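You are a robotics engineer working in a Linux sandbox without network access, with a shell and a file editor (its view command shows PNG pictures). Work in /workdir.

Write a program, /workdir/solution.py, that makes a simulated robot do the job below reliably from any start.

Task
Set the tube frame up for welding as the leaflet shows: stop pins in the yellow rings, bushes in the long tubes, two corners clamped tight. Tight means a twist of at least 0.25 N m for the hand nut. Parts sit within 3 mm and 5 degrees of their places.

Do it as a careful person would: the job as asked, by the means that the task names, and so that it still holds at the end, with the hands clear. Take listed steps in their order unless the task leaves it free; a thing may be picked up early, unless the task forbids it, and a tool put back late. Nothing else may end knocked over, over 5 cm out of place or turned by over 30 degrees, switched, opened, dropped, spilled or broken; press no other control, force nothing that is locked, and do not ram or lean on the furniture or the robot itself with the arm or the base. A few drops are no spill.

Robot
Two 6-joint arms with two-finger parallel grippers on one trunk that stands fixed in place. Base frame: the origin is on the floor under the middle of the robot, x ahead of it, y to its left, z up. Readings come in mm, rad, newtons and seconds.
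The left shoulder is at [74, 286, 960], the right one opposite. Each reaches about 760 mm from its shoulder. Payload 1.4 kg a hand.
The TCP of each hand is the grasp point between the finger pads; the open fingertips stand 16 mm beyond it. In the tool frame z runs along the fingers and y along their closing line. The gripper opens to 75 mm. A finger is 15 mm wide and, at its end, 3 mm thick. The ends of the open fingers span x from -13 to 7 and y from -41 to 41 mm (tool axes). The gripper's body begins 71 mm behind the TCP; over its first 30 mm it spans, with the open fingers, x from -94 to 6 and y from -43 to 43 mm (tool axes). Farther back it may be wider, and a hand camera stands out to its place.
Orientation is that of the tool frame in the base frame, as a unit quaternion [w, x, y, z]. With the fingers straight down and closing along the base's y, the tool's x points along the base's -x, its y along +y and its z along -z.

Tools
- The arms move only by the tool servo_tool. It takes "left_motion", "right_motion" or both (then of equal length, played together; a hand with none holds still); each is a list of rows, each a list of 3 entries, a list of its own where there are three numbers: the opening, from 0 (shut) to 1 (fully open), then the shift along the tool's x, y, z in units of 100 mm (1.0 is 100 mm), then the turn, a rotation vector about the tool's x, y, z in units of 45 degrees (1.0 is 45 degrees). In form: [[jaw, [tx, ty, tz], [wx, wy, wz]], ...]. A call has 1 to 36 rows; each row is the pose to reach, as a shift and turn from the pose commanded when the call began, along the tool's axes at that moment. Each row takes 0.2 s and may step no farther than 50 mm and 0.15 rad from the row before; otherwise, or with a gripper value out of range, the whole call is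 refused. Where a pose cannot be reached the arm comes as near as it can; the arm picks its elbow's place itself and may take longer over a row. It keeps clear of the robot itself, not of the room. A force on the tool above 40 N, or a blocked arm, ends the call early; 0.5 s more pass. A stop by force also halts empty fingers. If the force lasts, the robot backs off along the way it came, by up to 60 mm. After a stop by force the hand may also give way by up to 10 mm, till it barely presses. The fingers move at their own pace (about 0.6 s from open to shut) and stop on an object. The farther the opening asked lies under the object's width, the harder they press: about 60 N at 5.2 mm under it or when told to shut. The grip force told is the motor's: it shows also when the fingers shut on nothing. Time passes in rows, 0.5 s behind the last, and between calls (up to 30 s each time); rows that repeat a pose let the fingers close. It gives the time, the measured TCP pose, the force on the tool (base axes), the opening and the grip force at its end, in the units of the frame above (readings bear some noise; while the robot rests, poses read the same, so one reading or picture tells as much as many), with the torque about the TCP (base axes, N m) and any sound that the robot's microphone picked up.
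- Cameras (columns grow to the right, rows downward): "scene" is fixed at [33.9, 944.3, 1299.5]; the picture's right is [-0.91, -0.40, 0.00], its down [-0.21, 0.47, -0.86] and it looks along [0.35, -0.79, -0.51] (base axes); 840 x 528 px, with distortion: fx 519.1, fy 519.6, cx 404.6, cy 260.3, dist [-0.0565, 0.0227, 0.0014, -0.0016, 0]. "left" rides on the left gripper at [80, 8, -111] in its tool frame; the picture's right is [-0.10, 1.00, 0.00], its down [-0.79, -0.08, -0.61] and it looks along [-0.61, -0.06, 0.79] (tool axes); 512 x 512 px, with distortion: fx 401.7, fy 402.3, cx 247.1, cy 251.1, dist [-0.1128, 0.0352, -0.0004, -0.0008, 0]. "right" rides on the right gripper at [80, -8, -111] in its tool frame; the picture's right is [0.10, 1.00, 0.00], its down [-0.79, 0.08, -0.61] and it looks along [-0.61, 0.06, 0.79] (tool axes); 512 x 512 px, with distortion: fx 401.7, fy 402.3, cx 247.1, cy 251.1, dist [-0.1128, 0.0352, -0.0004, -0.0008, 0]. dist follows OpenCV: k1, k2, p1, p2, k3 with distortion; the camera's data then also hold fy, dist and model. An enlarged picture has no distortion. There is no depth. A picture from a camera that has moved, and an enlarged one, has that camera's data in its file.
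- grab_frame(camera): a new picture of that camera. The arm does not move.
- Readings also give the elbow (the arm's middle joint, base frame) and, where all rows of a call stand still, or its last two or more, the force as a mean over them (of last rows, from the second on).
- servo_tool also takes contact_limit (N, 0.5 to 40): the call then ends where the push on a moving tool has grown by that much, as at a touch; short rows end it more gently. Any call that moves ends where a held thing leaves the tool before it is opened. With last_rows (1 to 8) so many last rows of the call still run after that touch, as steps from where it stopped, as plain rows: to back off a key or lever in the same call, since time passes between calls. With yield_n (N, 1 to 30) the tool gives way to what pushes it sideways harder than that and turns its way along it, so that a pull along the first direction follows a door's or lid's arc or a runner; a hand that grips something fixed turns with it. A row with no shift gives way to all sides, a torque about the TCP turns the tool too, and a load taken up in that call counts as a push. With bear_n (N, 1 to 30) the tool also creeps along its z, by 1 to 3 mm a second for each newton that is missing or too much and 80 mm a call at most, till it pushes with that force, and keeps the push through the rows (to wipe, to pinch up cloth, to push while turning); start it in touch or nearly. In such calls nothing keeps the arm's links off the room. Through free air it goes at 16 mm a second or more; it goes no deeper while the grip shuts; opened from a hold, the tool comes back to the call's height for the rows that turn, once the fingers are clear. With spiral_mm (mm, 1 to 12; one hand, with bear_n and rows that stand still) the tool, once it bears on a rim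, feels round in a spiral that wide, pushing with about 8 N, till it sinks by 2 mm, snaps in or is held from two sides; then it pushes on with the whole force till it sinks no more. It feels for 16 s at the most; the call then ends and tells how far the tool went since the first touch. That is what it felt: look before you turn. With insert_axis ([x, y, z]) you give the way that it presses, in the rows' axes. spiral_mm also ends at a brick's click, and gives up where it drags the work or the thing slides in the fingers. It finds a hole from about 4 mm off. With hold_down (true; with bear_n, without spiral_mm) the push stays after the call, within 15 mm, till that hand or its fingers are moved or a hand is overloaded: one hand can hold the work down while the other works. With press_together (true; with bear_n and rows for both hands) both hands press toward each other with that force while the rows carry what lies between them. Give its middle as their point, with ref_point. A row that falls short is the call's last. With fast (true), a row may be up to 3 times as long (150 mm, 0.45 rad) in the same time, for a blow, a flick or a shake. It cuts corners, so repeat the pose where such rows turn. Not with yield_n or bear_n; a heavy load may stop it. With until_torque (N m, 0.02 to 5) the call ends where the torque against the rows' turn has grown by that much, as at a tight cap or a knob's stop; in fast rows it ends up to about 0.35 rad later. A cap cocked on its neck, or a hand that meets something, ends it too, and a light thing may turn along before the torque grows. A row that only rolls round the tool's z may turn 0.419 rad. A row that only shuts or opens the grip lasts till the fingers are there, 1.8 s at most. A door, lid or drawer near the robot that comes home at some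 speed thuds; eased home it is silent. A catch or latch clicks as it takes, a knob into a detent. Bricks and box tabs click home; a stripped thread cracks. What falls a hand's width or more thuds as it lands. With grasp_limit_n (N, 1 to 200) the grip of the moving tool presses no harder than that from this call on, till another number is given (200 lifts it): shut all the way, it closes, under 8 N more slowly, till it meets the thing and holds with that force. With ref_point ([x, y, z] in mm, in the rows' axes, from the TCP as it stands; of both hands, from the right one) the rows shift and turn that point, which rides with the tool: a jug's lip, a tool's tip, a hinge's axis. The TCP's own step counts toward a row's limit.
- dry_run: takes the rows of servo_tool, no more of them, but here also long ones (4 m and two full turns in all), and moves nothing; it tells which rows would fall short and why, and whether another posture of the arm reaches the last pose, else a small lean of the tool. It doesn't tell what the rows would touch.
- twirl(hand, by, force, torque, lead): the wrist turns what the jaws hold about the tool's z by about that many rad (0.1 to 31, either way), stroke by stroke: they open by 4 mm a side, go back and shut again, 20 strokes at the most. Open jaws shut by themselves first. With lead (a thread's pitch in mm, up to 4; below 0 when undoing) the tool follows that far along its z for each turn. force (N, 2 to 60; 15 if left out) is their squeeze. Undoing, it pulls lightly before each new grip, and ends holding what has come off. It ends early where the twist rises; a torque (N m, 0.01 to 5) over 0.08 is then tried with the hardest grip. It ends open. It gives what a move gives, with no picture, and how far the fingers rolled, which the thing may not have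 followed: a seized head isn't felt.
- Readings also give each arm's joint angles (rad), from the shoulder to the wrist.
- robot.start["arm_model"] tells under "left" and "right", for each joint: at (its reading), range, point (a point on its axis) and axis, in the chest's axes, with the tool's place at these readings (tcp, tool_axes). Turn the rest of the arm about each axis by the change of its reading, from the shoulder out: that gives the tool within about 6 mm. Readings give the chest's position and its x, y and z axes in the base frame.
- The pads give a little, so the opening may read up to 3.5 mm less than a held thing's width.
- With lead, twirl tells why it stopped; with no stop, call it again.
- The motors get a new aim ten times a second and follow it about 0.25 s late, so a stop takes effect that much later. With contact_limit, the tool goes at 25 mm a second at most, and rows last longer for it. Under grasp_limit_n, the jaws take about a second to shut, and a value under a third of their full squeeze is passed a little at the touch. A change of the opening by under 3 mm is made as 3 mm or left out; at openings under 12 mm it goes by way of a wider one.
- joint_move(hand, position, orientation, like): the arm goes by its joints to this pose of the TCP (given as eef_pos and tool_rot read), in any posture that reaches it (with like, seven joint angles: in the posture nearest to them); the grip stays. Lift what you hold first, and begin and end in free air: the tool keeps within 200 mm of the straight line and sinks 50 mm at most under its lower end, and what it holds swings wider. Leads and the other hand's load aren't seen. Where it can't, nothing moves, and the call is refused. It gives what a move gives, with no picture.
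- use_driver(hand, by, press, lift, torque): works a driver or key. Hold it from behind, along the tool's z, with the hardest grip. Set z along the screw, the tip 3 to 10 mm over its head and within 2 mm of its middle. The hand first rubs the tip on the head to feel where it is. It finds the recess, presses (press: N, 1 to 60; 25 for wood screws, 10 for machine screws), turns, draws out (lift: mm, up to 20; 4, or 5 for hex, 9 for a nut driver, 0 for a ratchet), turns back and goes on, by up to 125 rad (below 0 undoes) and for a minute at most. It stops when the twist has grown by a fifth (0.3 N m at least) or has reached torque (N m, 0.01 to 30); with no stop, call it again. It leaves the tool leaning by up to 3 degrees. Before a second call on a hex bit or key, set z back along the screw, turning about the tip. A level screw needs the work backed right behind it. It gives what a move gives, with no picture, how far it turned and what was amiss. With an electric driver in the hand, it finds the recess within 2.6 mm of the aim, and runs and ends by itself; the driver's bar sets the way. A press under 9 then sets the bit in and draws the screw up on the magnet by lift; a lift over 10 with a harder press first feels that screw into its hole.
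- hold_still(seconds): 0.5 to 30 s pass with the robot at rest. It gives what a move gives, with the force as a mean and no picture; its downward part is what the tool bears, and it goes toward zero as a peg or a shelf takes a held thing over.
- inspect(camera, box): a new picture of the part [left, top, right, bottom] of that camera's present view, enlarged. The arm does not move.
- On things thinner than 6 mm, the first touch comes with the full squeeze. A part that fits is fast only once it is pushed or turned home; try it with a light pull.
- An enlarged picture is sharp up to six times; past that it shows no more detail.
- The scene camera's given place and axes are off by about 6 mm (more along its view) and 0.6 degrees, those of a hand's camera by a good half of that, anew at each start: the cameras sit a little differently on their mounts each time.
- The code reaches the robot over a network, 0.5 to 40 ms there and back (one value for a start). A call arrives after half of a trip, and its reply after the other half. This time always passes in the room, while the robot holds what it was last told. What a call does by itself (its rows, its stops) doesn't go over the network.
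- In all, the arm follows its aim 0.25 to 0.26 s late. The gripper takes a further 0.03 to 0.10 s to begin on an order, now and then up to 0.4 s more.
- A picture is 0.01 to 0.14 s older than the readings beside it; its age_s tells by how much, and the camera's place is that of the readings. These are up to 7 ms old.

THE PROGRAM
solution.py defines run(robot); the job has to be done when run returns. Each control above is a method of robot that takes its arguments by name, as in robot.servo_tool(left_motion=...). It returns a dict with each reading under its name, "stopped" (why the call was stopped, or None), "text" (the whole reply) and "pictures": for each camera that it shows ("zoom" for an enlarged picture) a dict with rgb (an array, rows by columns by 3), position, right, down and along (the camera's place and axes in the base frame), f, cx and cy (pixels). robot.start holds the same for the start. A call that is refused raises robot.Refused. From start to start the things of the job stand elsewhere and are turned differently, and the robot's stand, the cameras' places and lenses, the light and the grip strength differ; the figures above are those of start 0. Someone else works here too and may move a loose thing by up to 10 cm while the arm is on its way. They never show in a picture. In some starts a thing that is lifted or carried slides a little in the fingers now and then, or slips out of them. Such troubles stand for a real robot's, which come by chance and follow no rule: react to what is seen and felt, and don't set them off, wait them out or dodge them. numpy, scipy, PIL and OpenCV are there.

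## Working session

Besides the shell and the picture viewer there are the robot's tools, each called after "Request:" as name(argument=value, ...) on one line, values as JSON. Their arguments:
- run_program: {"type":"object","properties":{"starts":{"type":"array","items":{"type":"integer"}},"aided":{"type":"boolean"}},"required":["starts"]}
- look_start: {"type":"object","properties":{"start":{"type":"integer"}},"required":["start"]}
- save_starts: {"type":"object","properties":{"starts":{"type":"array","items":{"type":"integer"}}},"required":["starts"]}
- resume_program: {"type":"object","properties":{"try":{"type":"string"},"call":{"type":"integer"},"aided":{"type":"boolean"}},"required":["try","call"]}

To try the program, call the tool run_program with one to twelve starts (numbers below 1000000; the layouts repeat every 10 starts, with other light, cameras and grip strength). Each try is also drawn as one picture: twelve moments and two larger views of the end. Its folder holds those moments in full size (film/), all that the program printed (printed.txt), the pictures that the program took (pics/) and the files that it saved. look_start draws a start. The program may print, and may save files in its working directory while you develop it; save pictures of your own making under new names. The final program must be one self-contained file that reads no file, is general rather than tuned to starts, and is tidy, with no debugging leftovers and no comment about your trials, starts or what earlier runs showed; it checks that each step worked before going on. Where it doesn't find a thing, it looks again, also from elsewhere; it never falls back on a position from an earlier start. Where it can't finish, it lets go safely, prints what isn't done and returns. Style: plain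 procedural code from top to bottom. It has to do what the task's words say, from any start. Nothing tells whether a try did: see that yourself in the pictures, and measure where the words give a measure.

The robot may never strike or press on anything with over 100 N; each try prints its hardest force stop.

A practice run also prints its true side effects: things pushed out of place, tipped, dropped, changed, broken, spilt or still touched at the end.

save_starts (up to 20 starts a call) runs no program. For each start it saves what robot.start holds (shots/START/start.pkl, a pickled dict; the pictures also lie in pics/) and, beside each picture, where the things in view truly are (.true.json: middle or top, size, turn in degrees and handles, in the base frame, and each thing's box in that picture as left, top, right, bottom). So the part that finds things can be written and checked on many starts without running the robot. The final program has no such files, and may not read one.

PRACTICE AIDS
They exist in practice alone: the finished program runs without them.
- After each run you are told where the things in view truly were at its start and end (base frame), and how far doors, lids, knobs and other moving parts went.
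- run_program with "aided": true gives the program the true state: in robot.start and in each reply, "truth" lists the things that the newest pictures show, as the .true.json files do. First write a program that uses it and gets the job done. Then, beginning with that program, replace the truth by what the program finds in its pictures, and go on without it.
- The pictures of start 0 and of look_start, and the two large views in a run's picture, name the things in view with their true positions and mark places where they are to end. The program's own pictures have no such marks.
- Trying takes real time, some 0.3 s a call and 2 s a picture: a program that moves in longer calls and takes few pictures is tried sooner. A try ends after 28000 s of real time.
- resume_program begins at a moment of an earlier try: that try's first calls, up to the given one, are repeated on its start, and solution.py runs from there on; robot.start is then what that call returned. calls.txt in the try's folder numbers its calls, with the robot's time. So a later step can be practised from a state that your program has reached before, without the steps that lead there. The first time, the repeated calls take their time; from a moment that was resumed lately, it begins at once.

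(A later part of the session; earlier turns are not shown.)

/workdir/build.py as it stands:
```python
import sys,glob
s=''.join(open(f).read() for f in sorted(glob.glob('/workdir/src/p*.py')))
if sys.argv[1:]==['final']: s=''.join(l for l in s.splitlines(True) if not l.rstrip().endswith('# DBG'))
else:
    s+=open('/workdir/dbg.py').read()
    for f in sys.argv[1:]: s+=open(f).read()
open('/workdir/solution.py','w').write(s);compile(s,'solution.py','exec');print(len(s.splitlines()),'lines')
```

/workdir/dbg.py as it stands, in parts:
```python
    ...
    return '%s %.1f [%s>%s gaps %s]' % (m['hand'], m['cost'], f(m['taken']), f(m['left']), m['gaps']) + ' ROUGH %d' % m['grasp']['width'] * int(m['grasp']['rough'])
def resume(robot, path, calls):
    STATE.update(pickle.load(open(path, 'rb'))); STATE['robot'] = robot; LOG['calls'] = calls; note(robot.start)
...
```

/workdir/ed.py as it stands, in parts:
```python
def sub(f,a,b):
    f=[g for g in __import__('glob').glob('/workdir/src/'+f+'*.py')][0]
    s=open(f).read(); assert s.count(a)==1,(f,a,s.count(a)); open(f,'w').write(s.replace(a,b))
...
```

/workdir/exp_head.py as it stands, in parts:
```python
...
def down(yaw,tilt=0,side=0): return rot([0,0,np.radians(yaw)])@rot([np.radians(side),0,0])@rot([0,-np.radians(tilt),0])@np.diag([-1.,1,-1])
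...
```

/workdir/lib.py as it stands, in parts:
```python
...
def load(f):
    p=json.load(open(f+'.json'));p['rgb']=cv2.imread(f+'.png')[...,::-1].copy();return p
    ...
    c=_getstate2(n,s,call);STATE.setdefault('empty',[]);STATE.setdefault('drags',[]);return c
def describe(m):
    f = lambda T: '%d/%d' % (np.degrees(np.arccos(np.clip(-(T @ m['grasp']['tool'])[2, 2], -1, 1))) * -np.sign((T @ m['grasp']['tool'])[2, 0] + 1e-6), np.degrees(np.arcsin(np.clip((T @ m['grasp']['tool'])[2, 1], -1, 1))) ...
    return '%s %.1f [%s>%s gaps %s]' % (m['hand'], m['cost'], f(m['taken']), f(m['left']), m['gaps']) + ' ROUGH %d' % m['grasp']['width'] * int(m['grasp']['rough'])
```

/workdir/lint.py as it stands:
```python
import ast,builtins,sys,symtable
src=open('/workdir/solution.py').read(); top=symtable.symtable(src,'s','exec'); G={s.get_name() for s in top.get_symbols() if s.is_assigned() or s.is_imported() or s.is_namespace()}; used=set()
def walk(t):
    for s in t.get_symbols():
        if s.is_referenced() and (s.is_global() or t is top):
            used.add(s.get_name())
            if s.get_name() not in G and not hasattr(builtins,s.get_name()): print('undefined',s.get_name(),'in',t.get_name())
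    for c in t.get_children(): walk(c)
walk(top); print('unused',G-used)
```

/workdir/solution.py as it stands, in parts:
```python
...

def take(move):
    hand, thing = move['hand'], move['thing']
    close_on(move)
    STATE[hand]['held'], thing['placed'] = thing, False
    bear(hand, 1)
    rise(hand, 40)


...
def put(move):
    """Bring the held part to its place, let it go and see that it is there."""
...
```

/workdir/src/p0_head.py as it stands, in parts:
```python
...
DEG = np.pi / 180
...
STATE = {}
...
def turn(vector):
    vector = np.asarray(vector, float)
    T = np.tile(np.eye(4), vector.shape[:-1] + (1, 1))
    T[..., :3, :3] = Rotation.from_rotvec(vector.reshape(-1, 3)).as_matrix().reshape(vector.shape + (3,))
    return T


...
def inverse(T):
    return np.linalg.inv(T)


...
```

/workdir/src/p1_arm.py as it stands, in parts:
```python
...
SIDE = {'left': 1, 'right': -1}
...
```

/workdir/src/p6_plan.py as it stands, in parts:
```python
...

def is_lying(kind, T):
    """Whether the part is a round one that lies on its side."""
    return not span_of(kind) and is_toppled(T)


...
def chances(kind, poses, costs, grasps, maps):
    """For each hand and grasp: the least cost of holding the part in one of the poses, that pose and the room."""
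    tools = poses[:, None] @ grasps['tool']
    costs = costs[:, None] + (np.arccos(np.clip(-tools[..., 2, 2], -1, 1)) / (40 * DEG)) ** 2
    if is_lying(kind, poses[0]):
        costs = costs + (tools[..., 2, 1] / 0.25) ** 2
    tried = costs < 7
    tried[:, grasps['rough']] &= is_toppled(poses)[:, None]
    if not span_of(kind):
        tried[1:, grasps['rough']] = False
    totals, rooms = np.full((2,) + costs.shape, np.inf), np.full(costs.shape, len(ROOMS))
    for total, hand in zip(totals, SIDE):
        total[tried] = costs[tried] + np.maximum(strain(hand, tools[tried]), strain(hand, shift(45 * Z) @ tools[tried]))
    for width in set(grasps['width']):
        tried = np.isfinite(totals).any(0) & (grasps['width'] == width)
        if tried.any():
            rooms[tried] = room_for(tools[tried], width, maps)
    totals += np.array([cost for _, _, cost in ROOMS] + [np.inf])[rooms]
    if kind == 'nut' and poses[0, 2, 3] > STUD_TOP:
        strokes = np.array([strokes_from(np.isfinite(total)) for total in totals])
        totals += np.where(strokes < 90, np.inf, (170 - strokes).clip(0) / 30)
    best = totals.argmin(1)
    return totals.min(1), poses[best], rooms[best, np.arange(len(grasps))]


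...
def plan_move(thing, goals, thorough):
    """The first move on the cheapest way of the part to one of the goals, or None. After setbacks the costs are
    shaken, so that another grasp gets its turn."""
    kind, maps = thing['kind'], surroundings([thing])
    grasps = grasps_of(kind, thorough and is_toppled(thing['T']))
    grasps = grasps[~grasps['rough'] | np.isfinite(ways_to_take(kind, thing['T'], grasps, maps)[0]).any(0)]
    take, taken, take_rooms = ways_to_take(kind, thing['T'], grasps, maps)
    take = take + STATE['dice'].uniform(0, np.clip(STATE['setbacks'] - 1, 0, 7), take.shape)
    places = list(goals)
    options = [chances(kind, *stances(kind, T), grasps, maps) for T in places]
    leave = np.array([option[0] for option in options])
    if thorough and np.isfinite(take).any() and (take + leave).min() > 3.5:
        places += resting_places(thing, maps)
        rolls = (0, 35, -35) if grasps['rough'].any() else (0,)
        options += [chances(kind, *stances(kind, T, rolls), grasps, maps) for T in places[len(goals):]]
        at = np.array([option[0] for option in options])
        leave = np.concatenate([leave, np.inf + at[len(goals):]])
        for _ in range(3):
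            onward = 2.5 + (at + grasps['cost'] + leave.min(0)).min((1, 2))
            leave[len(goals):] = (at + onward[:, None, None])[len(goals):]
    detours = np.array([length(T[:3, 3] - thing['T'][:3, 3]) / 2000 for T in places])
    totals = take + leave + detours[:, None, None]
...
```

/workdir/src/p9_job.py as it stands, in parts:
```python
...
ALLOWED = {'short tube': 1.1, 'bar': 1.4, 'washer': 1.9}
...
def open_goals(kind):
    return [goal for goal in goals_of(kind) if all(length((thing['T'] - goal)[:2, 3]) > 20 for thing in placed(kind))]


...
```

```bash
cd /workdir; nproc; grep -h memory runs/033_start97/log.txt runs/035_start105/log.txt runs/036_start119/log.txt runs/037_start129/log.txt; grep -n "PECKS" src/*.py | head; cat ed.py; cat lib.py | head -40; ls runs/036_start119/*.pkl | tail -12; grep -n "would not go" -B32 src/p9_job.py | sed -n 1,40p | cut -c1-150 | tail -8; grep -n "STATE.update" src/*.py
```

```text
2
[929 1462s 06:39] memory 162 cpu 10.28 real 402.71
[514 1024s 21:12] memory 319 cpu 130.38 real 1124.9
[1092 1857s 12:24] memory 327 cpu 97.56 real 2963.26
[1054 1914s 04:10] memory 336 cpu 183.78 real 2461.4
src/p9_job.py:7:PECKS = [(0, 0), (0, 0), (1.4, 0), (-1.4, 0), (0, 1.5), (0, -1.5), (2.6, 0), (-2.6, 0)]
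src/p9_job.py:218:    for attempt, peck in enumerate(PECKS):
def sub(f,a,b):
    f=[g for g in __import__('glob').glob('/workdir/src/'+f+'*.py')][0]
    s=open(f).read(); assert s.count(a)==1,(f,a,s.count(a)); open(f,'w').write(s.replace(a,b))
def cut(f,a,z,b):
    f=[g for g in __import__('glob').glob('/workdir/src/'+f+'*.py')][0]
    s=open(f).read(); assert s.count(a)==1,(f,a,s.count(a)); i=s.index(a); j=s.index(z,i+1) if z else len(s); open(f,'w').write(s[:i]+b+s[j:])
import pickle,json,glob,time,sys,os
for _f in sorted(glob.glob('/workdir/src/p*.py')): exec(compile(open(_f).read(),_f,'exec'))
np.set_printoptions(precision=2,suppress=True,linewidth=220)
def tcp(r,h):
    w,x,y,z=r[h+'_tool_rot'];T=shift(r[h+'_eef_pos']);T[:3,:3]=Rotation.from_quat([x,y,z,w]).as_matrix();return T
def mk(p,R):
    T=shift(p);T[:3,:3]=R;return T
def load(f):
    p=json.load(open(f+'.json'));p['rgb']=cv2.imread(f+'.png')[...,::-1].copy();return p
def readcam(p):
    R=np.stack([p['right'],p['down'],p['along']],1);u,_,v=np.linalg.svd(R);return mk(p['position'],u@v)
def truth(s):
    T={}
    for c in('scene','left','right'):
        for t in json.load(open(f'/workdir/shots/{s}/pics/000_{c}.true.json'))['things']: T[(t['name'],tuple(t['centre']))]=t
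    return list(T.values())
def kind_of(n): return n if 'tube' in n else n.split()[-1]
def tile(ims,nc,sc=1):
    ims=[cv2.resize(np.clip(i,0,255).astype(np.uint8),None,fx=sc,fy=sc,interpolation=cv2.INTER_AREA if sc<1 else cv2.INTER_CUBIC) for i in ims]
    H=max(i.shape[0] for i in ims);W=max(i.shape[1] for i in ims);o=np.zeros((H*((len(ims)+nc-1)//nc),W*nc,3),np.uint8)
    for k,i in enumerate(ims):o[k//nc*H:k//nc*H+i.shape[0],k%nc*W:k%nc*W+i.shape[1]]=i if i.ndim==3 else i[...,None]
    return o[...,::-1]
def loadv(s):
    S,V=pickle.load(open(f'/tmp/v{s}.pkl','rb'));STATE.clear();STATE.update(S)
    return V
def mosaic(V,z,x0=-420,x1=420,y0=-760,y1=760,cell=1.5,best=True):
    xs=np.arange(x1,x0,-cell);ys=np.arange(y1,y0,-cell);P=np.stack(np.broadcast_arrays(xs[:,None],ys[None],z+0.),-1);acc=0;W=0
    for v in V:
        uv=pixels(v,P);d=P-v['camera'][:3,3];w=visible(v,uv)*(-d[...,2]/length(d))**(12 if best else 1)*(d@v['camera'][:3,2]>0)
        acc=acc+w[...,None]*colours_at(v,uv);W=W+w
    return acc/np.maximum(W,1e-12)[...,None]
PLATE={0:(480,100),1:(380,-200),2:(530,50),3:(480,100),4:(530,50),5:(430,100),6:(480,100),7:(380,-200),8:(480,100),9:(530,50)}
def draw(v,kind,T,heights=None,im=None,sc=1,col=(0,255,0)):
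    p,n,t,_=outline(v,kind,T,heights)
    for a in pixels(v,p): cv2.circle(im,tuple(np.round(((a+.5)*sc-.5)*16).astype(int)),12,col,-1,cv2.LINE_AA,4)
def crop(v,kind,T,heights=None,size=150,mm=None):
    c=pixels(v,T[None,:3,3])[0];r=v['K'][0,0]*(mm or np.abs(np.vstack(SHAPES[kind]['solids'])).max()*1.3+8)/length(T[:3,3]-v['camera'][:3,3]);s=size/2/r
    M=np.array([[s,0,size/2-s*c[0]],[0,s,size/2-s*c[1]]]);im=np.clip(255*(np.maximum(cv2.warpAffine(v['rgb']/FINE,M,(size,size),flags=cv2.INTER_CUBIC),0)/255)**.7,0,255).astype(np.uint8)
    p,n,t,_=outline(v,kind,T,heights)
    for a in pixels(v,p): cv2.circle(im,tuple(np.round((M@[*a,1])*16).astype(int).tolist()),10,(0,255,0),-1,cv2.LINE_AA,4)
runs/036_start119/state_0709.pkl
runs/036_start119/state_0732.pkl
runs/036_start119/state_0751.pkl
runs/036_start119/state_0777.pkl
runs/036_start119/state_0795.pkl
runs/036_start119/state_0817.pkl
runs/036_start119/state_0848.pkl
runs/036_start119/state_0877.pkl
runs/036_start119/state_0908.pkl
runs/036_start119/state_0949.pkl
runs/036_start119/state_1014.pkl
runs/036_start119/state_1092.pkl
232-        miss = (shown - target + too_low * ray * ray[2] / (0.24 + ray[2] ** 2)) * [1, 1, 0]
233-        news = np.clip(felt - miss - carry(aim, [foot_of(kind)])[0], [-3.5, -3.5, -0.5], 3.5)
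234-        say('  MISS', attempt, miss[:2], shown[2] - target[2], 'news', news)  # DBG
235-        if kind == 'nut' and length(miss) < 2 + 0.4 * attempt and start_thread(hand):
236-            return
237-        aim = shift(0.65 * news) @ aim
238-        rise(hand, np.clip(target[2] - shown[2], 0, depth) + 14)
239:    raise RuntimeError(f'a {kind} would not go in')
src/p8_look.py:169:    STATE.update(floor=shift([0, 0, -770]), things=[])
src/p9_job.py:531:            STATE.update(setbacks=0, drags=[])
src/p9_job.py:630:    STATE.update(robot=robot, things=[], eyes=[np.zeros(3)], empty=[], drags=[], task=None, setbacks=0,
```

```bash
cd /workdir; for d in runs/03[4-7]_*; do echo "${d#runs/} $(grep 'MOVE nut' $d/log.txt | sed 's/.*\] \(left\|right\)/\1/; s/ gaps.*\]\]//' | tr '\n' ';')"; done; grep -n "def chances" -A24 src/p6_plan.py | tail -6
```

```text
034_start100 left 0.4 [-9/0>-9/0;left 4.8 [47/0>47/0;
034_start101 right 0.1 [0/0>0/0;right 2.2 [0/0>0/0;
034_start102 left 0.1 [0/0>0/0;right 4.6 [37/0>38/0;
034_start103 left 0.2 [0/0>0/0;right 3.9 [34/0>35/0;
034_start104 right 2.7 [0/0>0/0;left 0.1 [0/0>0/0;right 8.2 [10/0>9/0;right 4.6 [37/0>38/0;
034_start105 
034_start106 left 0.9 [20/0>20/0;right 4.6 [40/0>41/0;
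034_start107 right 0.2 [0/0>0/0;right 0.3 [0/0>0/0;
034_start108 left 0.1 [0/0>0/0;left 3.7 [34/0>35/0;
034_start109 right 2.6 [0/0>0/0;left 0.1 [0/0>0/0;right 4.9 [47/0>47/0;
035_start105 
036_start110 left 0.4 [-9/0>-9/0;right 4.8 [37/0>38/0;
036_start111 right 0.1 [0/0>0/0;right 0.2 [0/0>0/0;
036_start112 left 0.1 [0/0>0/0;right 4.6 [38/0>38/0;
036_start113 left 0.2 [0/0>0/0;right 3.8 [35/0>35/0;
036_start114 right 2.7 [0/0>0/0;left 0.1 [0/0>0/0;right 8.2 [10/0>9/0;right 4.6 [37/0>38/0;
036_start115 left 0.7 [9/0>9/0;right 2.8 [29/0>29/0;
036_start116 left 0.9 [19/0>20/0;right 4.6 [40/0>41/0;
036_start117 right 0.2 [0/0>0/0;right 0.3 [0/0>0/0;
036_start118 left 0.2 [0/0>0/0;left 3.7 [34/0>35/0;
036_start119 right 2.6 [0/0>0/0;left 0.1 [0/0>0/0;right 4.9 [46/0>47/0;
036_start120 left 0.4 [-9/0>-9/0;right 4.8 [38/0>38/0;
036_start121 right 0.1 [0/0>0/0;right 0.2 [0/0>0/0;
037_start122 left 0.1 [0/0>0/0;right 4.6 [37/0>38/0;
037_start123 left 0.2 [0/0>0/0;right 3.9 [34/0>35/0;
037_start124 right 2.7 [0/0>0/0;left 0.1 [0/0>0/0;right 8.1 [10/0>9/0;right 4.6 [37/0>38/0;
037_start125 left 0.7 [10/0>9/0;right 2.8 [29/0>29/0;
037_start126 left 0.9 [19/0>20/0;right 4.6 [40/0>41/0;
037_start127 right 0.2 [0/0>0/0;right 0.3 [0/0>0/0;
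037_start128 left 0.1 [0/0>0/0;right 3.9 [34/0>35/0;
037_start129 right 2.6 [0/0>0/0;left 0.1 [0/0>0/0;right 11.3 [49/-10>20/0 ROUGH 48;right 5.2 [-40/0>50/0;
037_start130 left 0.4 [-9/0>-9/0;right 4.8 [38/0>38/0;
037_start131 right 0.1 [0/0>0/0;right 2.1 [29/0>29/0;
037_start132 
037_start133 left 0.2 [0/0>0/0;right 3.9 [34/0>35/0;
157-        strokes = np.array([strokes_from(np.isfinite(total)) for total in totals])
158-        totals += np.where(strokes < 90, np.inf, (170 - strokes).clip(0) / 30)
159-    best = totals.argmin(1)
160-    return totals.min(1), poses[best], rooms[best, np.arange(len(grasps))]
161-
162-
```

```bash
cd /workdir; python3 - <<'E'
from ed import *
sub('p6','''    """For each hand and grasp: the least cost of holding the part in one of the poses, that pose and the room."""''',
'''    """For each hand and grasp: the least cost of holding the part in one of the poses, that pose and the room.
    A nut on its stud needs a long stroke, and a view from high enough to tell how far off it is."""''')
sub('p6','''        totals += np.where(strokes < 90, np.inf, (170 - strokes).clip(0) / 30)
''','''        totals += np.where(strokes < 90, np.inf, (170 - strokes).clip(0) / 30) + 9 * (lean_of(tools) > 43)
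''')
sub('p6','''    costs = costs[:, None] + (np.arccos(np.clip(-tools[..., 2, 2], -1, 1)) / (40 * DEG)) ** 2
''','''    costs = costs[:, None] + (lean_of(tools) / 40) ** 2
''')
sub('p6','''def is_lying(kind, T):''','''def lean_of(tool):
    """By how many degrees the fingers point away from straight down."""
    return np.arccos(np.clip(-tool[..., 2, 2], -1, 1)) / DEG


def is_lying(kind, T):''')
sub('p6','''    shaken, so that another grasp gets its turn."""''','''    shaken, so that another grasp gets its turn, and a grasp in which the part would not go in costs more."""''')
sub('p6','''    leave = np.array([option[0] for option in options])
''','''    leave = np.array([option[0] for option in options])
    for hand, lean in STATE['vain']:
        leave[:, list(SIDE).index(hand)] += 8 * (abs(lean_of(grasps['tool']) - lean) < 5)
''')
sub('p9','''    raise RuntimeError(f'a {kind} would not go in')''','''    STATE['vain'].append((hand, lean_of(inverse(arm['grip']))))
    raise RuntimeError(f'a {kind} would not go in')''')
sub('p9','STATE.update(setbacks=0, drags=[])','STATE.update(setbacks=0, drags=[], vain=[])')
sub('p9','''empty=[], drags=[], task=None, setbacks=0,
                 rounds=dict.fromkeys(ALLOWED, 0), trued=dict.fromkeys(ALLOWED, False), dice=np.random.default_rng(0))''','''empty=[], drags=[], vain=[], task=None, setbacks=0,
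                 rounds=dict.fromkeys(ALLOWED, 0), trued=dict.fromkeys(ALLOWED, False), dice=np.random.default_rng(0))''')
E
cat > /tmp/t1.py <<'E'
exec(open('/workdir/lib.py').read())
import re
src=open('/workdir/dbg.py').read(); exec(src[src.index('def describe'):src.index('def resume')])
def best(kind):
    loose=[t for t in STATE['things'] if t['kind']==kind and not t['placed']]
    for thorough in (False,True):
        moves=[m for t in loose for m in [plan_move(t,open_goals(kind),thorough)] if m]
        move=min(moves,key=lambda m:m['cost'],default=dict(cost=np.inf))
        if move['cost']<3.5: break
    return move
def chain(kind,n=3):
    out=[]
    for _ in range(n):
        m=best(kind)
        if 'thing' not in m: out.append('NONE'); break
        out.append(f"{m['thing']['T'][:2,3].round()}>{m['place'][:2,3].round()} take {m['take']:.1f} {describe(m)}")
        if m['final']: break
        m['thing']['T']=m['place'].copy()
    return out,m
for d in sys.argv[1:]:
    L=[l for l in open(d+'/log.txt') if 'MOVE nut' in l]
    calls=[int(l[1:].split()[0]) for l in L]
    for c in calls:
        S=pickle.load(open(d+'/state_%04d.pkl'%c,'rb'))
        if len([t for t in S['things'] if t['kind']=='nut' and t['placed']])==1: break
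    STATE.clear();STATE.update(S,vain=[])
    t=time.time();out,m=chain('nut');print(d,*out,round(time.time()-t),sep='\n   ')
    STATE.clear();STATE.update(pickle.load(open(d+'/state_%04d.pkl'%c,'rb')),vain=[(m['hand'],lean_of(m['grasp']['tool']))])
    out,m=chain('nut');print('  after a miss',*out,sep='\n   ')
E
(python3 /tmp/t1.py runs/034_start100 runs/036_start119 runs/037_start129 runs/034_start109 runs/036_start116 > /tmp/a.txt 2>&1 &  python3 /tmp/t1.py runs/036_start112 runs/036_start114 runs/036_start118 runs/036_start111 runs/037_start126 > /tmp/b.txt 2>&1; wait); cat /tmp/a.txt /tmp/b.txt
```

```text
runs/034_start100
   [-158. -401.]>[  50. -100.] take 0.9 right 4.8 [38/0>38/0 gaps [8, 8]]
   1
  after a miss
   [-158. -401.]>[-175. -375.] take 0.0 right 6.6 [0/0>0/0 gaps [8, 8]]
   [-175. -375.]>[  50. -100.] take 1.3 left 4.8 [35/0>35/0 gaps [8, 8]]
runs/036_start119
   [ 184. -191.]>[ 175. -325.] take 1.4 right 9.9 [46/0>47/0 gaps [8, 8]]
   [ 175. -325.]>[  50. -100.] take 1.1 right 4.6 [41/0>41/0 gaps [8, 8]]
   3
  after a miss
   [ 184. -191.]>[ -25. -225.] take 1.4 right 10.9 [46/0>47/0 gaps [8, 8]]
   [ -25. -225.]>[  50. -100.] take 0.8 right 5.6 [35/0>35/0 gaps [8, 8]]
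runs/037_start129
   [ 185. -192.]>[ -25. -225.] take 4.2 right 16.5 [49/-10>20/0 gaps [5, 8]] ROUGH 48
   [ -25. -225.]>[ -25. -225.] take 1.9 right 10.3 [-42/0>47/0 gaps [8, 8]]
   [ -25. -225.]>[  50. -100.] take 0.9 right 4.6 [38/0>38/0 gaps [8, 8]]
   22
  after a miss
   [ 185. -192.]>[ -25. -225.] take 4.2 right 20.3 [49/-10>20/0 gaps [5, 8]] ROUGH 48
   [ -25. -225.]>[  50. -100.] take 1.6 right 14.1 [-36/0>53/0 gaps [8, 8]]
runs/034_start109
   [ 185. -186.]>[ 175. -325.] take 1.5 right 9.9 [47/0>47/0 gaps [8, 8]]
   [ 175. -325.]>[  50. -100.] take 1.1 right 4.6 [41/0>41/0 gaps [8, 8]]
   3
  after a miss
   [ 185. -186.]>[ -25. -225.] take 1.5 right 10.9 [47/0>47/0 gaps [8, 8]]
   [ -25. -225.]>[  50. -100.] take 0.8 right 5.5 [35/0>35/0 gaps [8, 8]]
runs/036_start116
   [-133. -467.]>[  50. -100.] take 1.1 right 4.6 [40/0>41/0 gaps [8, 8]]
   1
  after a miss
   [-133. -467.]>[  50. -100.] take 0.8 right 4.7 [34/0>35/0 gaps [8, 8]]
runs/036_start112
   [-179. -344.]>[  50. -100.] take 0.9 right 4.6 [38/0>38/0 gaps [8, 8]]
   1
  after a miss
   [-179. -344.]>[  50. -100.] take 0.9 right 12.6 [38/0>38/0 gaps [8, 8]]
runs/036_start114
   [  32. -215.]>[ -25. -225.] take 1.1 right 8.2 [10/0>9/0 gaps [5, 8]]
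   [ -25. -225.]>[  50. -100.] take 0.9 right 4.6 [38/0>38/0 gaps [8, 8]]
   3
  after a miss
   [  32. -215.]>[ -25. -225.] take 1.1 right 16.2 [10/0>9/0 gaps [5, 8]]
   [ -25. -225.]>[  50. -100.] take 0.9 right 12.6 [38/0>38/0 gaps [8, 8]]
runs/036_start118
   [-193. -335.]>[  50. -100.] take 0.8 left 3.7 [34/0>35/0 gaps [8, 8]]
   2
  after a miss
   [-193. -335.]>[  50. -100.] take 0.8 right 3.9 [35/0>35/0 gaps [8, 8]]
runs/036_start111
   [-154. -270.]>[-50. 100.] take 0.0 right 0.2 [0/0>0/0 gaps [8, 8]]
   0
  after a miss
   [-154. -270.]>[-50. 100.] take 0.1 right 0.3 [-9/0>-9/0 gaps [8, 8]]
runs/037_start126
   [-132. -467.]>[  50. -100.] take 1.1 right 4.6 [40/0>41/0 gaps [8, 8]]
   2
  after a miss
   [-132. -467.]>[  50. -100.] take 0.8 right 4.7 [34/0>35/0 gaps [8, 8]]
```

```bash
cd /workdir; python3 - <<'E'
from ed import *
sub('p6','''+= 8 * (abs(lean_of(grasps['tool']) - lean) < 5)''','''+= 8 / (1 + ((lean_of(grasps['tool']) - lean) / 4) ** 2)''')
sub('p9','''        take(move)
        put(move)
        if move['thing']['placed']:
''','''        take(move)
        put(move)
        STATE['setbacks'] += 0.25
        if move['thing']['placed']:
''')
E
(python3 /tmp/t1.py runs/036_start119 runs/036_start112 > /tmp/a.txt 2>&1 &  python3 /tmp/t1.py runs/036_start114 runs/036_start111 runs/036_start113 > /tmp/b.txt 2>&1; wait); cat /tmp/a.txt /tmp/b.txt; python3 build.py final; python3 lint.py; diff old/final_038.py solution.py; python3 build.py
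```

```text
runs/036_start119
   [ 184. -191.]>[ 175. -325.] take 1.4 right 9.9 [46/0>47/0 gaps [8, 8]]
   [ 175. -325.]>[  50. -100.] take 1.1 right 4.6 [41/0>41/0 gaps [8, 8]]
   3
  after a miss
   [ 184. -191.]>[ -25. -225.] take 1.4 right 13.4 [46/0>47/0 gaps [8, 8]]
   [ -25. -225.]>[  50. -100.] take 0.8 right 8.0 [35/0>35/0 gaps [8, 8]]
runs/036_start112
   [-179. -344.]>[  50. -100.] take 0.9 right 4.6 [38/0>38/0 gaps [8, 8]]
   1
  after a miss
   [-179. -344.]>[  50. -100.] take 1.1 right 9.8 [41/0>41/0 gaps [8, 8]]
runs/036_start114
   [  32. -215.]>[ -25. -225.] take 1.1 right 8.2 [10/0>9/0 gaps [5, 8]]
   [ -25. -225.]>[  50. -100.] take 0.9 right 4.6 [38/0>38/0 gaps [8, 8]]
   3
  after a miss
   [  32. -215.]>[ -25. -225.] take 1.1 right 13.5 [10/0>9/0 gaps [5, 8]]
   [ -25. -225.]>[  50. -100.] take 1.1 right 9.8 [41/0>41/0 gaps [8, 8]]
runs/036_start111
   [-154. -270.]>[-50. 100.] take 0.0 right 0.2 [0/0>0/0 gaps [8, 8]]
   0
  after a miss
   [-154. -270.]>[-50. 100.] take 0.2 right 1.0 [19/0>20/0 gaps [8, 8]]
runs/036_start113
   [-134. -401.]>[  50. -100.] take 0.8 right 3.8 [35/0>35/0 gaps [8, 8]]
   1
  after a miss
   [-134. -401.]>[-125. -325.] take 0.0 right 6.6 [0/0>0/0 gaps [8, 8]]
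   [-125. -325.]>[  50. -100.] take 0.8 left 4.2 [35/0>35/0 gaps [8, 8]]
2370 lines
unused {'run', '_'}
981a982,986
> def lean_of(tool):
>     """By how many degrees the fingers point away from straight down."""
>     return np.arccos(np.clip(-tool[..., 2, 2], -1, 1)) / DEG
> 
> 
1080c1085,1086
<     """For each hand and grasp: the least cost of holding the part in one of the poses, that pose and the room."""
---
>     """For each hand and grasp: the least cost of holding the part in one of the poses, that pose and the room.
>     A nut on its stud needs a long stroke, and a view from high enough to tell how far off it is."""
1082c1088
<     costs = costs[:, None] + (np.arccos(np.clip(-tools[..., 2, 2], -1, 1)) / (40 * DEG)) ** 2
---
>     costs = costs[:, None] + (lean_of(tools) / 40) ** 2
1099c1105
<         totals += np.where(strokes < 90, np.inf, (170 - strokes).clip(0) / 30)
---
>         totals += np.where(strokes < 90, np.inf, (170 - strokes).clip(0) / 30) + 9 * (lean_of(tools) > 43)
1141c1147
<     shaken, so that another grasp gets its turn."""
---
>     shaken, so that another grasp gets its turn, and a grasp in which the part would not go in costs more."""
1149a1156,1157
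>     for hand, lean in STATE['vain']:
>         leave[:, list(SIDE).index(hand)] += 8 / (1 + ((lean_of(grasps['tool']) - lean) / 4) ** 2)
1979a1988
>     STATE['vain'].append((hand, lean_of(inverse(arm['grip']))))
2258a2268
>         STATE['setbacks'] += 0.25
2260c2270
<             STATE.update(setbacks=0, drags=[])
---
>             STATE.update(setbacks=0, drags=[], vain=[])
2354c2364
<     STATE.update(robot=robot, things=[], eyes=[np.zeros(3)], empty=[], drags=[], task=None, setbacks=0,
---
>     STATE.update(robot=robot, things=[], eyes=[np.zeros(3)], empty=[], drags=[], vain=[], task=None, setbacks=0,
2456 lines
```

Request:
run_program(starts=[139,149])

```text
start 139: the program ran to its end; ended at 2160 s after 1258 calls; force stops 0; side effects: none; picture: runs/039_start139/film.png
truly, at the start (base frame, mm): stop pin middle [520.0, -458.0, 760.0], turned 2.0 degrees; stop pin middle [496.0, -189.0, 760.0], turned 128.0 degrees; stop pin middle [489.0, -412.0, 760.0], turned 50.0 degrees; stop pin middle [472.0, -352.0, 760.0], turned 117.0 degrees; stop pin middle [342.0, -142.0, 760.0], turned -132.0 degrees; stop pin middle [595.0, -461.0, 760.0], turned -125.0 degrees; stop pin middle [615.0, -142.0, 760.0], turned 91.0 degrees; stop pin middle [536.0, -375.0, 752.0], turned 90.0 degrees; long tube middle [532.0, 359.0, 752.0], turned -5.0 degrees; long tube middle [544.0, 271.0, 752.0], turned -7.0 degrees; short tube middle [571.0, 510.0, 752.0], turned -76.0 degrees; short tube middle [398.0, 521.0, 752.0], turned 90.0 degrees; bronze bush middle [680.0, -78.0, 759.0], turned 126.0 degrees; clamp bar middle [756.0, -348.0, 747.0], turned 6.0 degrees; thick washer middle [371.0, -277.0, 744.0], turned -162.0 degrees; bronze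 bush middle [612.0, -511.0, 759.0], turned -166.0 degrees
truly, at the end (base frame, mm): stop pin middle [480.0, 201.0, 775.0], turned 32.0 degrees; stop pin middle [430.0, 150.0, 775.0], turned 109.0 degrees; stop pin middle [430.0, -50.0, 775.0], turned -60.0 degrees; stop pin middle [630.0, -50.0, 775.0], turned -104.0 degrees; stop pin middle [630.0, 150.0, 775.0], turned 11.0 degrees; stop pin middle [580.0, 201.0, 775.0], turned -128.0 degrees; long tube middle [605.0, 49.0, 786.0], turned 90.0 degrees; long tube middle [454.0, 50.0, 786.0], turned -90.0 degrees; short tube middle [530.0, 176.0, 786.0], turned -180.0 degrees; short tube middle [530.0, -75.0, 786.0], turned 0.0 degrees; bronze bush middle [605.0, 49.0, 794.0], turned 136.0 degrees; clamp bar middle [580.0, -50.0, 806.0], turned 45.0 degrees; thick washer middle [580.0, -50.0, 817.0], turned 131.0 degrees; bronze bush middle [454.0, 51.0, 794.0], turned -146.0 degrees; clamp bar middle [481.0, 150.0, 806.0], turned -134.0 degrees; thick washer middle [480.0, 150.0, 817.0], turned -78.0 degrees

start 149: the program ran to its end; ended at 1952 s after 1164 calls; force stops 0; side effects: none; picture: runs/039_start149/film.png
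truly, at the start (base frame, mm): stop pin middle [520.0, -458.0, 760.0], turned 2.0 degrees; stop pin middle [496.0, -189.0, 760.0], turned 128.0 degrees; stop pin middle [489.0, -412.0, 760.0], turned 50.0 degrees; stop pin middle [472.0, -352.0, 760.0], turned 117.0 degrees; stop pin middle [342.0, -142.0, 760.0], turned -132.0 degrees; stop pin middle [595.0, -461.0, 760.0], turned -125.0 degrees; stop pin middle [615.0, -142.0, 760.0], turned 91.0 degrees; stop pin middle [536.0, -375.0, 752.0], turned 90.0 degrees; long tube middle [532.0, 359.0, 752.0], turned -5.0 degrees; long tube middle [544.0, 271.0, 752.0], turned -7.0 degrees; short tube middle [571.0, 510.0, 752.0], turned -76.0 degrees; short tube middle [398.0, 521.0, 752.0], turned 90.0 degrees; bronze bush middle [680.0, -78.0, 759.0], turned 126.0 degrees; clamp bar middle [756.0, -348.0, 747.0], turned 6.0 degrees; thick washer middle [371.0, -277.0, 744.0], turned -162.0 degrees; bronze bush middle [612.0, -511.0, 759.0], turned -166.0 degrees
truly, at the end (base frame, mm): stop pin middle [480.0, 200.0, 775.0], turned -39.0 degrees; stop pin middle [430.0, 150.0, 775.0], turned -148.0 degrees; stop pin middle [430.0, -50.0, 775.0], turned -63.0 degrees; stop pin middle [630.0, -50.0, 775.0], turned -166.0 degrees; stop pin middle [630.0, 150.0, 775.0], turned -19.0 degrees; stop pin middle [580.0, 201.0, 775.0], turned -142.0 degrees; long tube middle [605.0, 50.0, 786.0], turned 90.0 degrees; long tube middle [455.0, 51.0, 786.0], turned -90.0 degrees; short tube middle [530.0, 176.0, 786.0], turned -180.0 degrees; short tube middle [531.0, -75.0, 786.0], turned 0.0 degrees; bronze bush middle [605.0, 50.0, 794.0], turned 137.0 degrees; clamp bar middle [580.0, -50.0, 806.0], turned 44.0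 degrees; thick washer middle [580.0, -50.0, 817.0], turned 131.0 degrees; bronze bush middle [456.0, 51.0, 794.0], turned -147.0 degrees; clamp bar middle [480.0, 151.0, 806.0], turned -134.0 degrees; thick washer middle [480.0, 151.0, 817.0], turned -77.0 degrees
```

```bash
cd /workdir; for s in 139 149; do echo == $s; cat runs/039_start$s/printed.txt; grep -E 'MOVE nut|started|MISHAP|NUT|twist|memory|DRAG ' runs/039_start$s/log.txt | cut -c1-170; done
```

```text
== 139
[209 389s 45:41] MISHAP the right arm stopped: stopped in row 7 (right hand): the held thing left the tool; the commanded pose is now the measured one
[826 1290s 03:59] MOVE nut [ -90.45 -321.17  -19.  ] [-175. -125.] right 2.6 [0/0>0/0 gaps [8, 8]]
[844 1316s 04:34] MOVE nut [-174.64 -125.97  -19.  ] [-50. 100.] left 0.1 [0/0>0/0 gaps [8, 8]]
[873 1367s 05:41]   started -170.0 [-0.14 -2.87 -3.08] [ 0.01 -0.38  0.06 -0.08  0.27 -0.14] [0.39 0.64 0.05]
[878 1373s 05:53] DRAG nut [ 249.23 -226.92  -19.  ] [0. 0. 1.] right 7.52 4.04 8 [-77.94  45.     0.  ] [ 30.   67.5 -75. ]
[897 1419s 06:48] DRAG nut [ 205.47 -202.79  -19.  ] [-0.  0.  1.] right 3.47 2.27 14 [-38.97  22.5    0.  ] [ 30.  55. -60.]
[921 1472s 07:48] MOVE nut [ 177.72 -185.29  -19.  ] [  50. -100.] right 5.9 [40/0>41/0 gaps [8, 8]]
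[970 1540s 09:23]   started -110.0 [-0.54  3.77 -0.37] [-0.11 -0.58  0.95 -0.85 -0.25 -0.01] [-0.14  0.15 -0.06]
[981 1558s 09:45] NUT left 0.82 [-50.09  99.91  71.98] 72.0 2.05
[1011 1634s 11:15] NUT left 0.8 [-50.01  99.88  68.61] 68.97 59.36
[1041 1711s 12:49] NUT left 0.78 [-49.99  99.83  65.39] 65.61 57.99
[1067 1778s 14:29]   twist 4 -0.44 [-0.34  0.52 -0.26 -0.06 -0.25  3.47] [-0.35 -0.21  0.61]
[1072 1783s 14:38] NUT left 0.94 [-49.95  99.99  63.22] 62.99 1.23
[1075 1792s 14:48] NUT right 0.88 [ 49.28 -99.11  70.65] 72.0 2.11
[1108 1884s 16:33] NUT right 0.99 [ 50.22 -99.87  68.57] 67.65 57.9
[1169 2002s 18:50] NUT right 1.0 [ 50.15 -99.82  65.65] 65.7 53.52
[1233 2120s 21:19]   twist 4 -0.71 [ 0.14 -1.57  1.57 -1.62  1.89  3.49] [0.14 0.42 0.5 ]
[1234 2122s 21:22]   twist 7 -3.18 [ 0.23 -1.33  1.02 -1.12  2.29  4.02] [0.2  0.02 0.53]
[1235 2123s 21:25]   twist 10 -5.57 [ 0.3  -1.25  0.81 -0.89  2.62  4.62] [0.01 0.19 0.6 ]
[1240 2128s 21:33] NUT right 1.0 [ 50.06 -99.9   63.16] 62.89 54.98
[1258 2160s 22:04] memory 327 cpu 149.0 real 2669.87
== 149
[770 1153s 01:08] MOVE nut [ -90.64 -320.77  -19.  ] [-175. -125.] right 2.6 [0/0>0/0 gaps [8, 8]]
[790 1181s 01:41] MOVE nut [-174.08 -126.42  -19.  ] [-50. 100.] left 0.1 [0/0>0/0 gaps [8, 8]]
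[816 1230s 02:39]   started -170.0 [-0.61  0.24 -0.82] [-0.16 -0.37  0.21 -0.27  0.28 -0.27] [0.31 0.43 0.06]
[822 1237s 02:50] DRAG nut [ 250.78 -227.19  -19.  ] [-0. -0.  1.] right 7.57 3.74 8 [-77.94  45.     0.  ] [ 30.   67.5 -75. ]
[846 1282s 03:42] MOVE nut [ 183.53 -192.81  -19.  ] [ 175. -325.] right 9.9 [46/0>47/0 gaps [8, 8]]
[865 1310s 04:20] MOVE nut [ 176.09 -324.74  -19.  ] [  50. -100.] right 4.6 [41/0>41/0 gaps [8, 8]]
[888 1344s 05:04]   started -110.0 [0.88 0.24 0.3 ] [ 0.15 -0.   -0.65  0.34 -0.28  0.17] [-0.1   0.17 -0.09]
[898 1361s 05:24] NUT left 0.9 [-49.84  99.93  71.39] 72.0 1.29
[928 1438s 06:53] NUT left 0.89 [-49.88 100.05  68.71] 68.38 1.49
[955 1512s 08:21] NUT left 0.86 [-49.83  99.82  65.38] 65.7 0.56
[979 1578s 09:56]   twist 4 -0.41 [-0.57  0.8  -0.73  0.32 -0.05  3.55] [-0.47 -0.23  0.52]
[980 1580s 09:59]   twist 7 -1.66 [-0.77  0.88 -0.87  0.48 -0.14  5.1 ] [0.11 0.13 0.77]
[985 1585s 10:08] NUT left 0.95 [-49.96 100.08  63.17] 62.95 0.7
[990 1596s 10:20] NUT right 0.86 [ 49.51 -99.43  71.32] 72.0 0.62
[1028 1690s 12:08] NUT right 0.98 [ 50.15 -99.93  68.68] 68.32 55.19
[1086 1804s 14:21] NUT right 1.0 [ 50.12 -99.9   65.86] 65.83 3.81
[1140 1911s 16:44]   twist 4 -0.97 [ 0.26 -0.93  0.46 -1.09  1.62  3.12] [0.05 0.1  0.48]
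[1141 1912s 16:47]   twist 7 -3.32 [ 0.33 -0.87  0.25 -0.94  2.05  3.72] [0.1  0.01 0.58]
[1142 1913s 16:49]   twist 10 -6.18 [ 0.33 -1.09  0.7  -1.29  2.07  3.85] [0.13 0.06 0.63]
[1146 1918s 16:57] NUT right 1.0 [ 50.11 -99.89  63.16] 63.05 58.13
[1164 1952s 17:31] memory 328 cpu 131.43 real 2396.62
```

```bash
cd /workdir; python3 build.py final; python3 lint.py; grep -c -E "DBG|open\(|pickle|say\(" solution.py; awk 'length>120' solution.py | wc -l; cp solution.py old/final_040.py; cp -r src old/src_040; ls STOP 2>/dev/null
```

```text
2370 lines
unused {'run', '_'}
0
0
```

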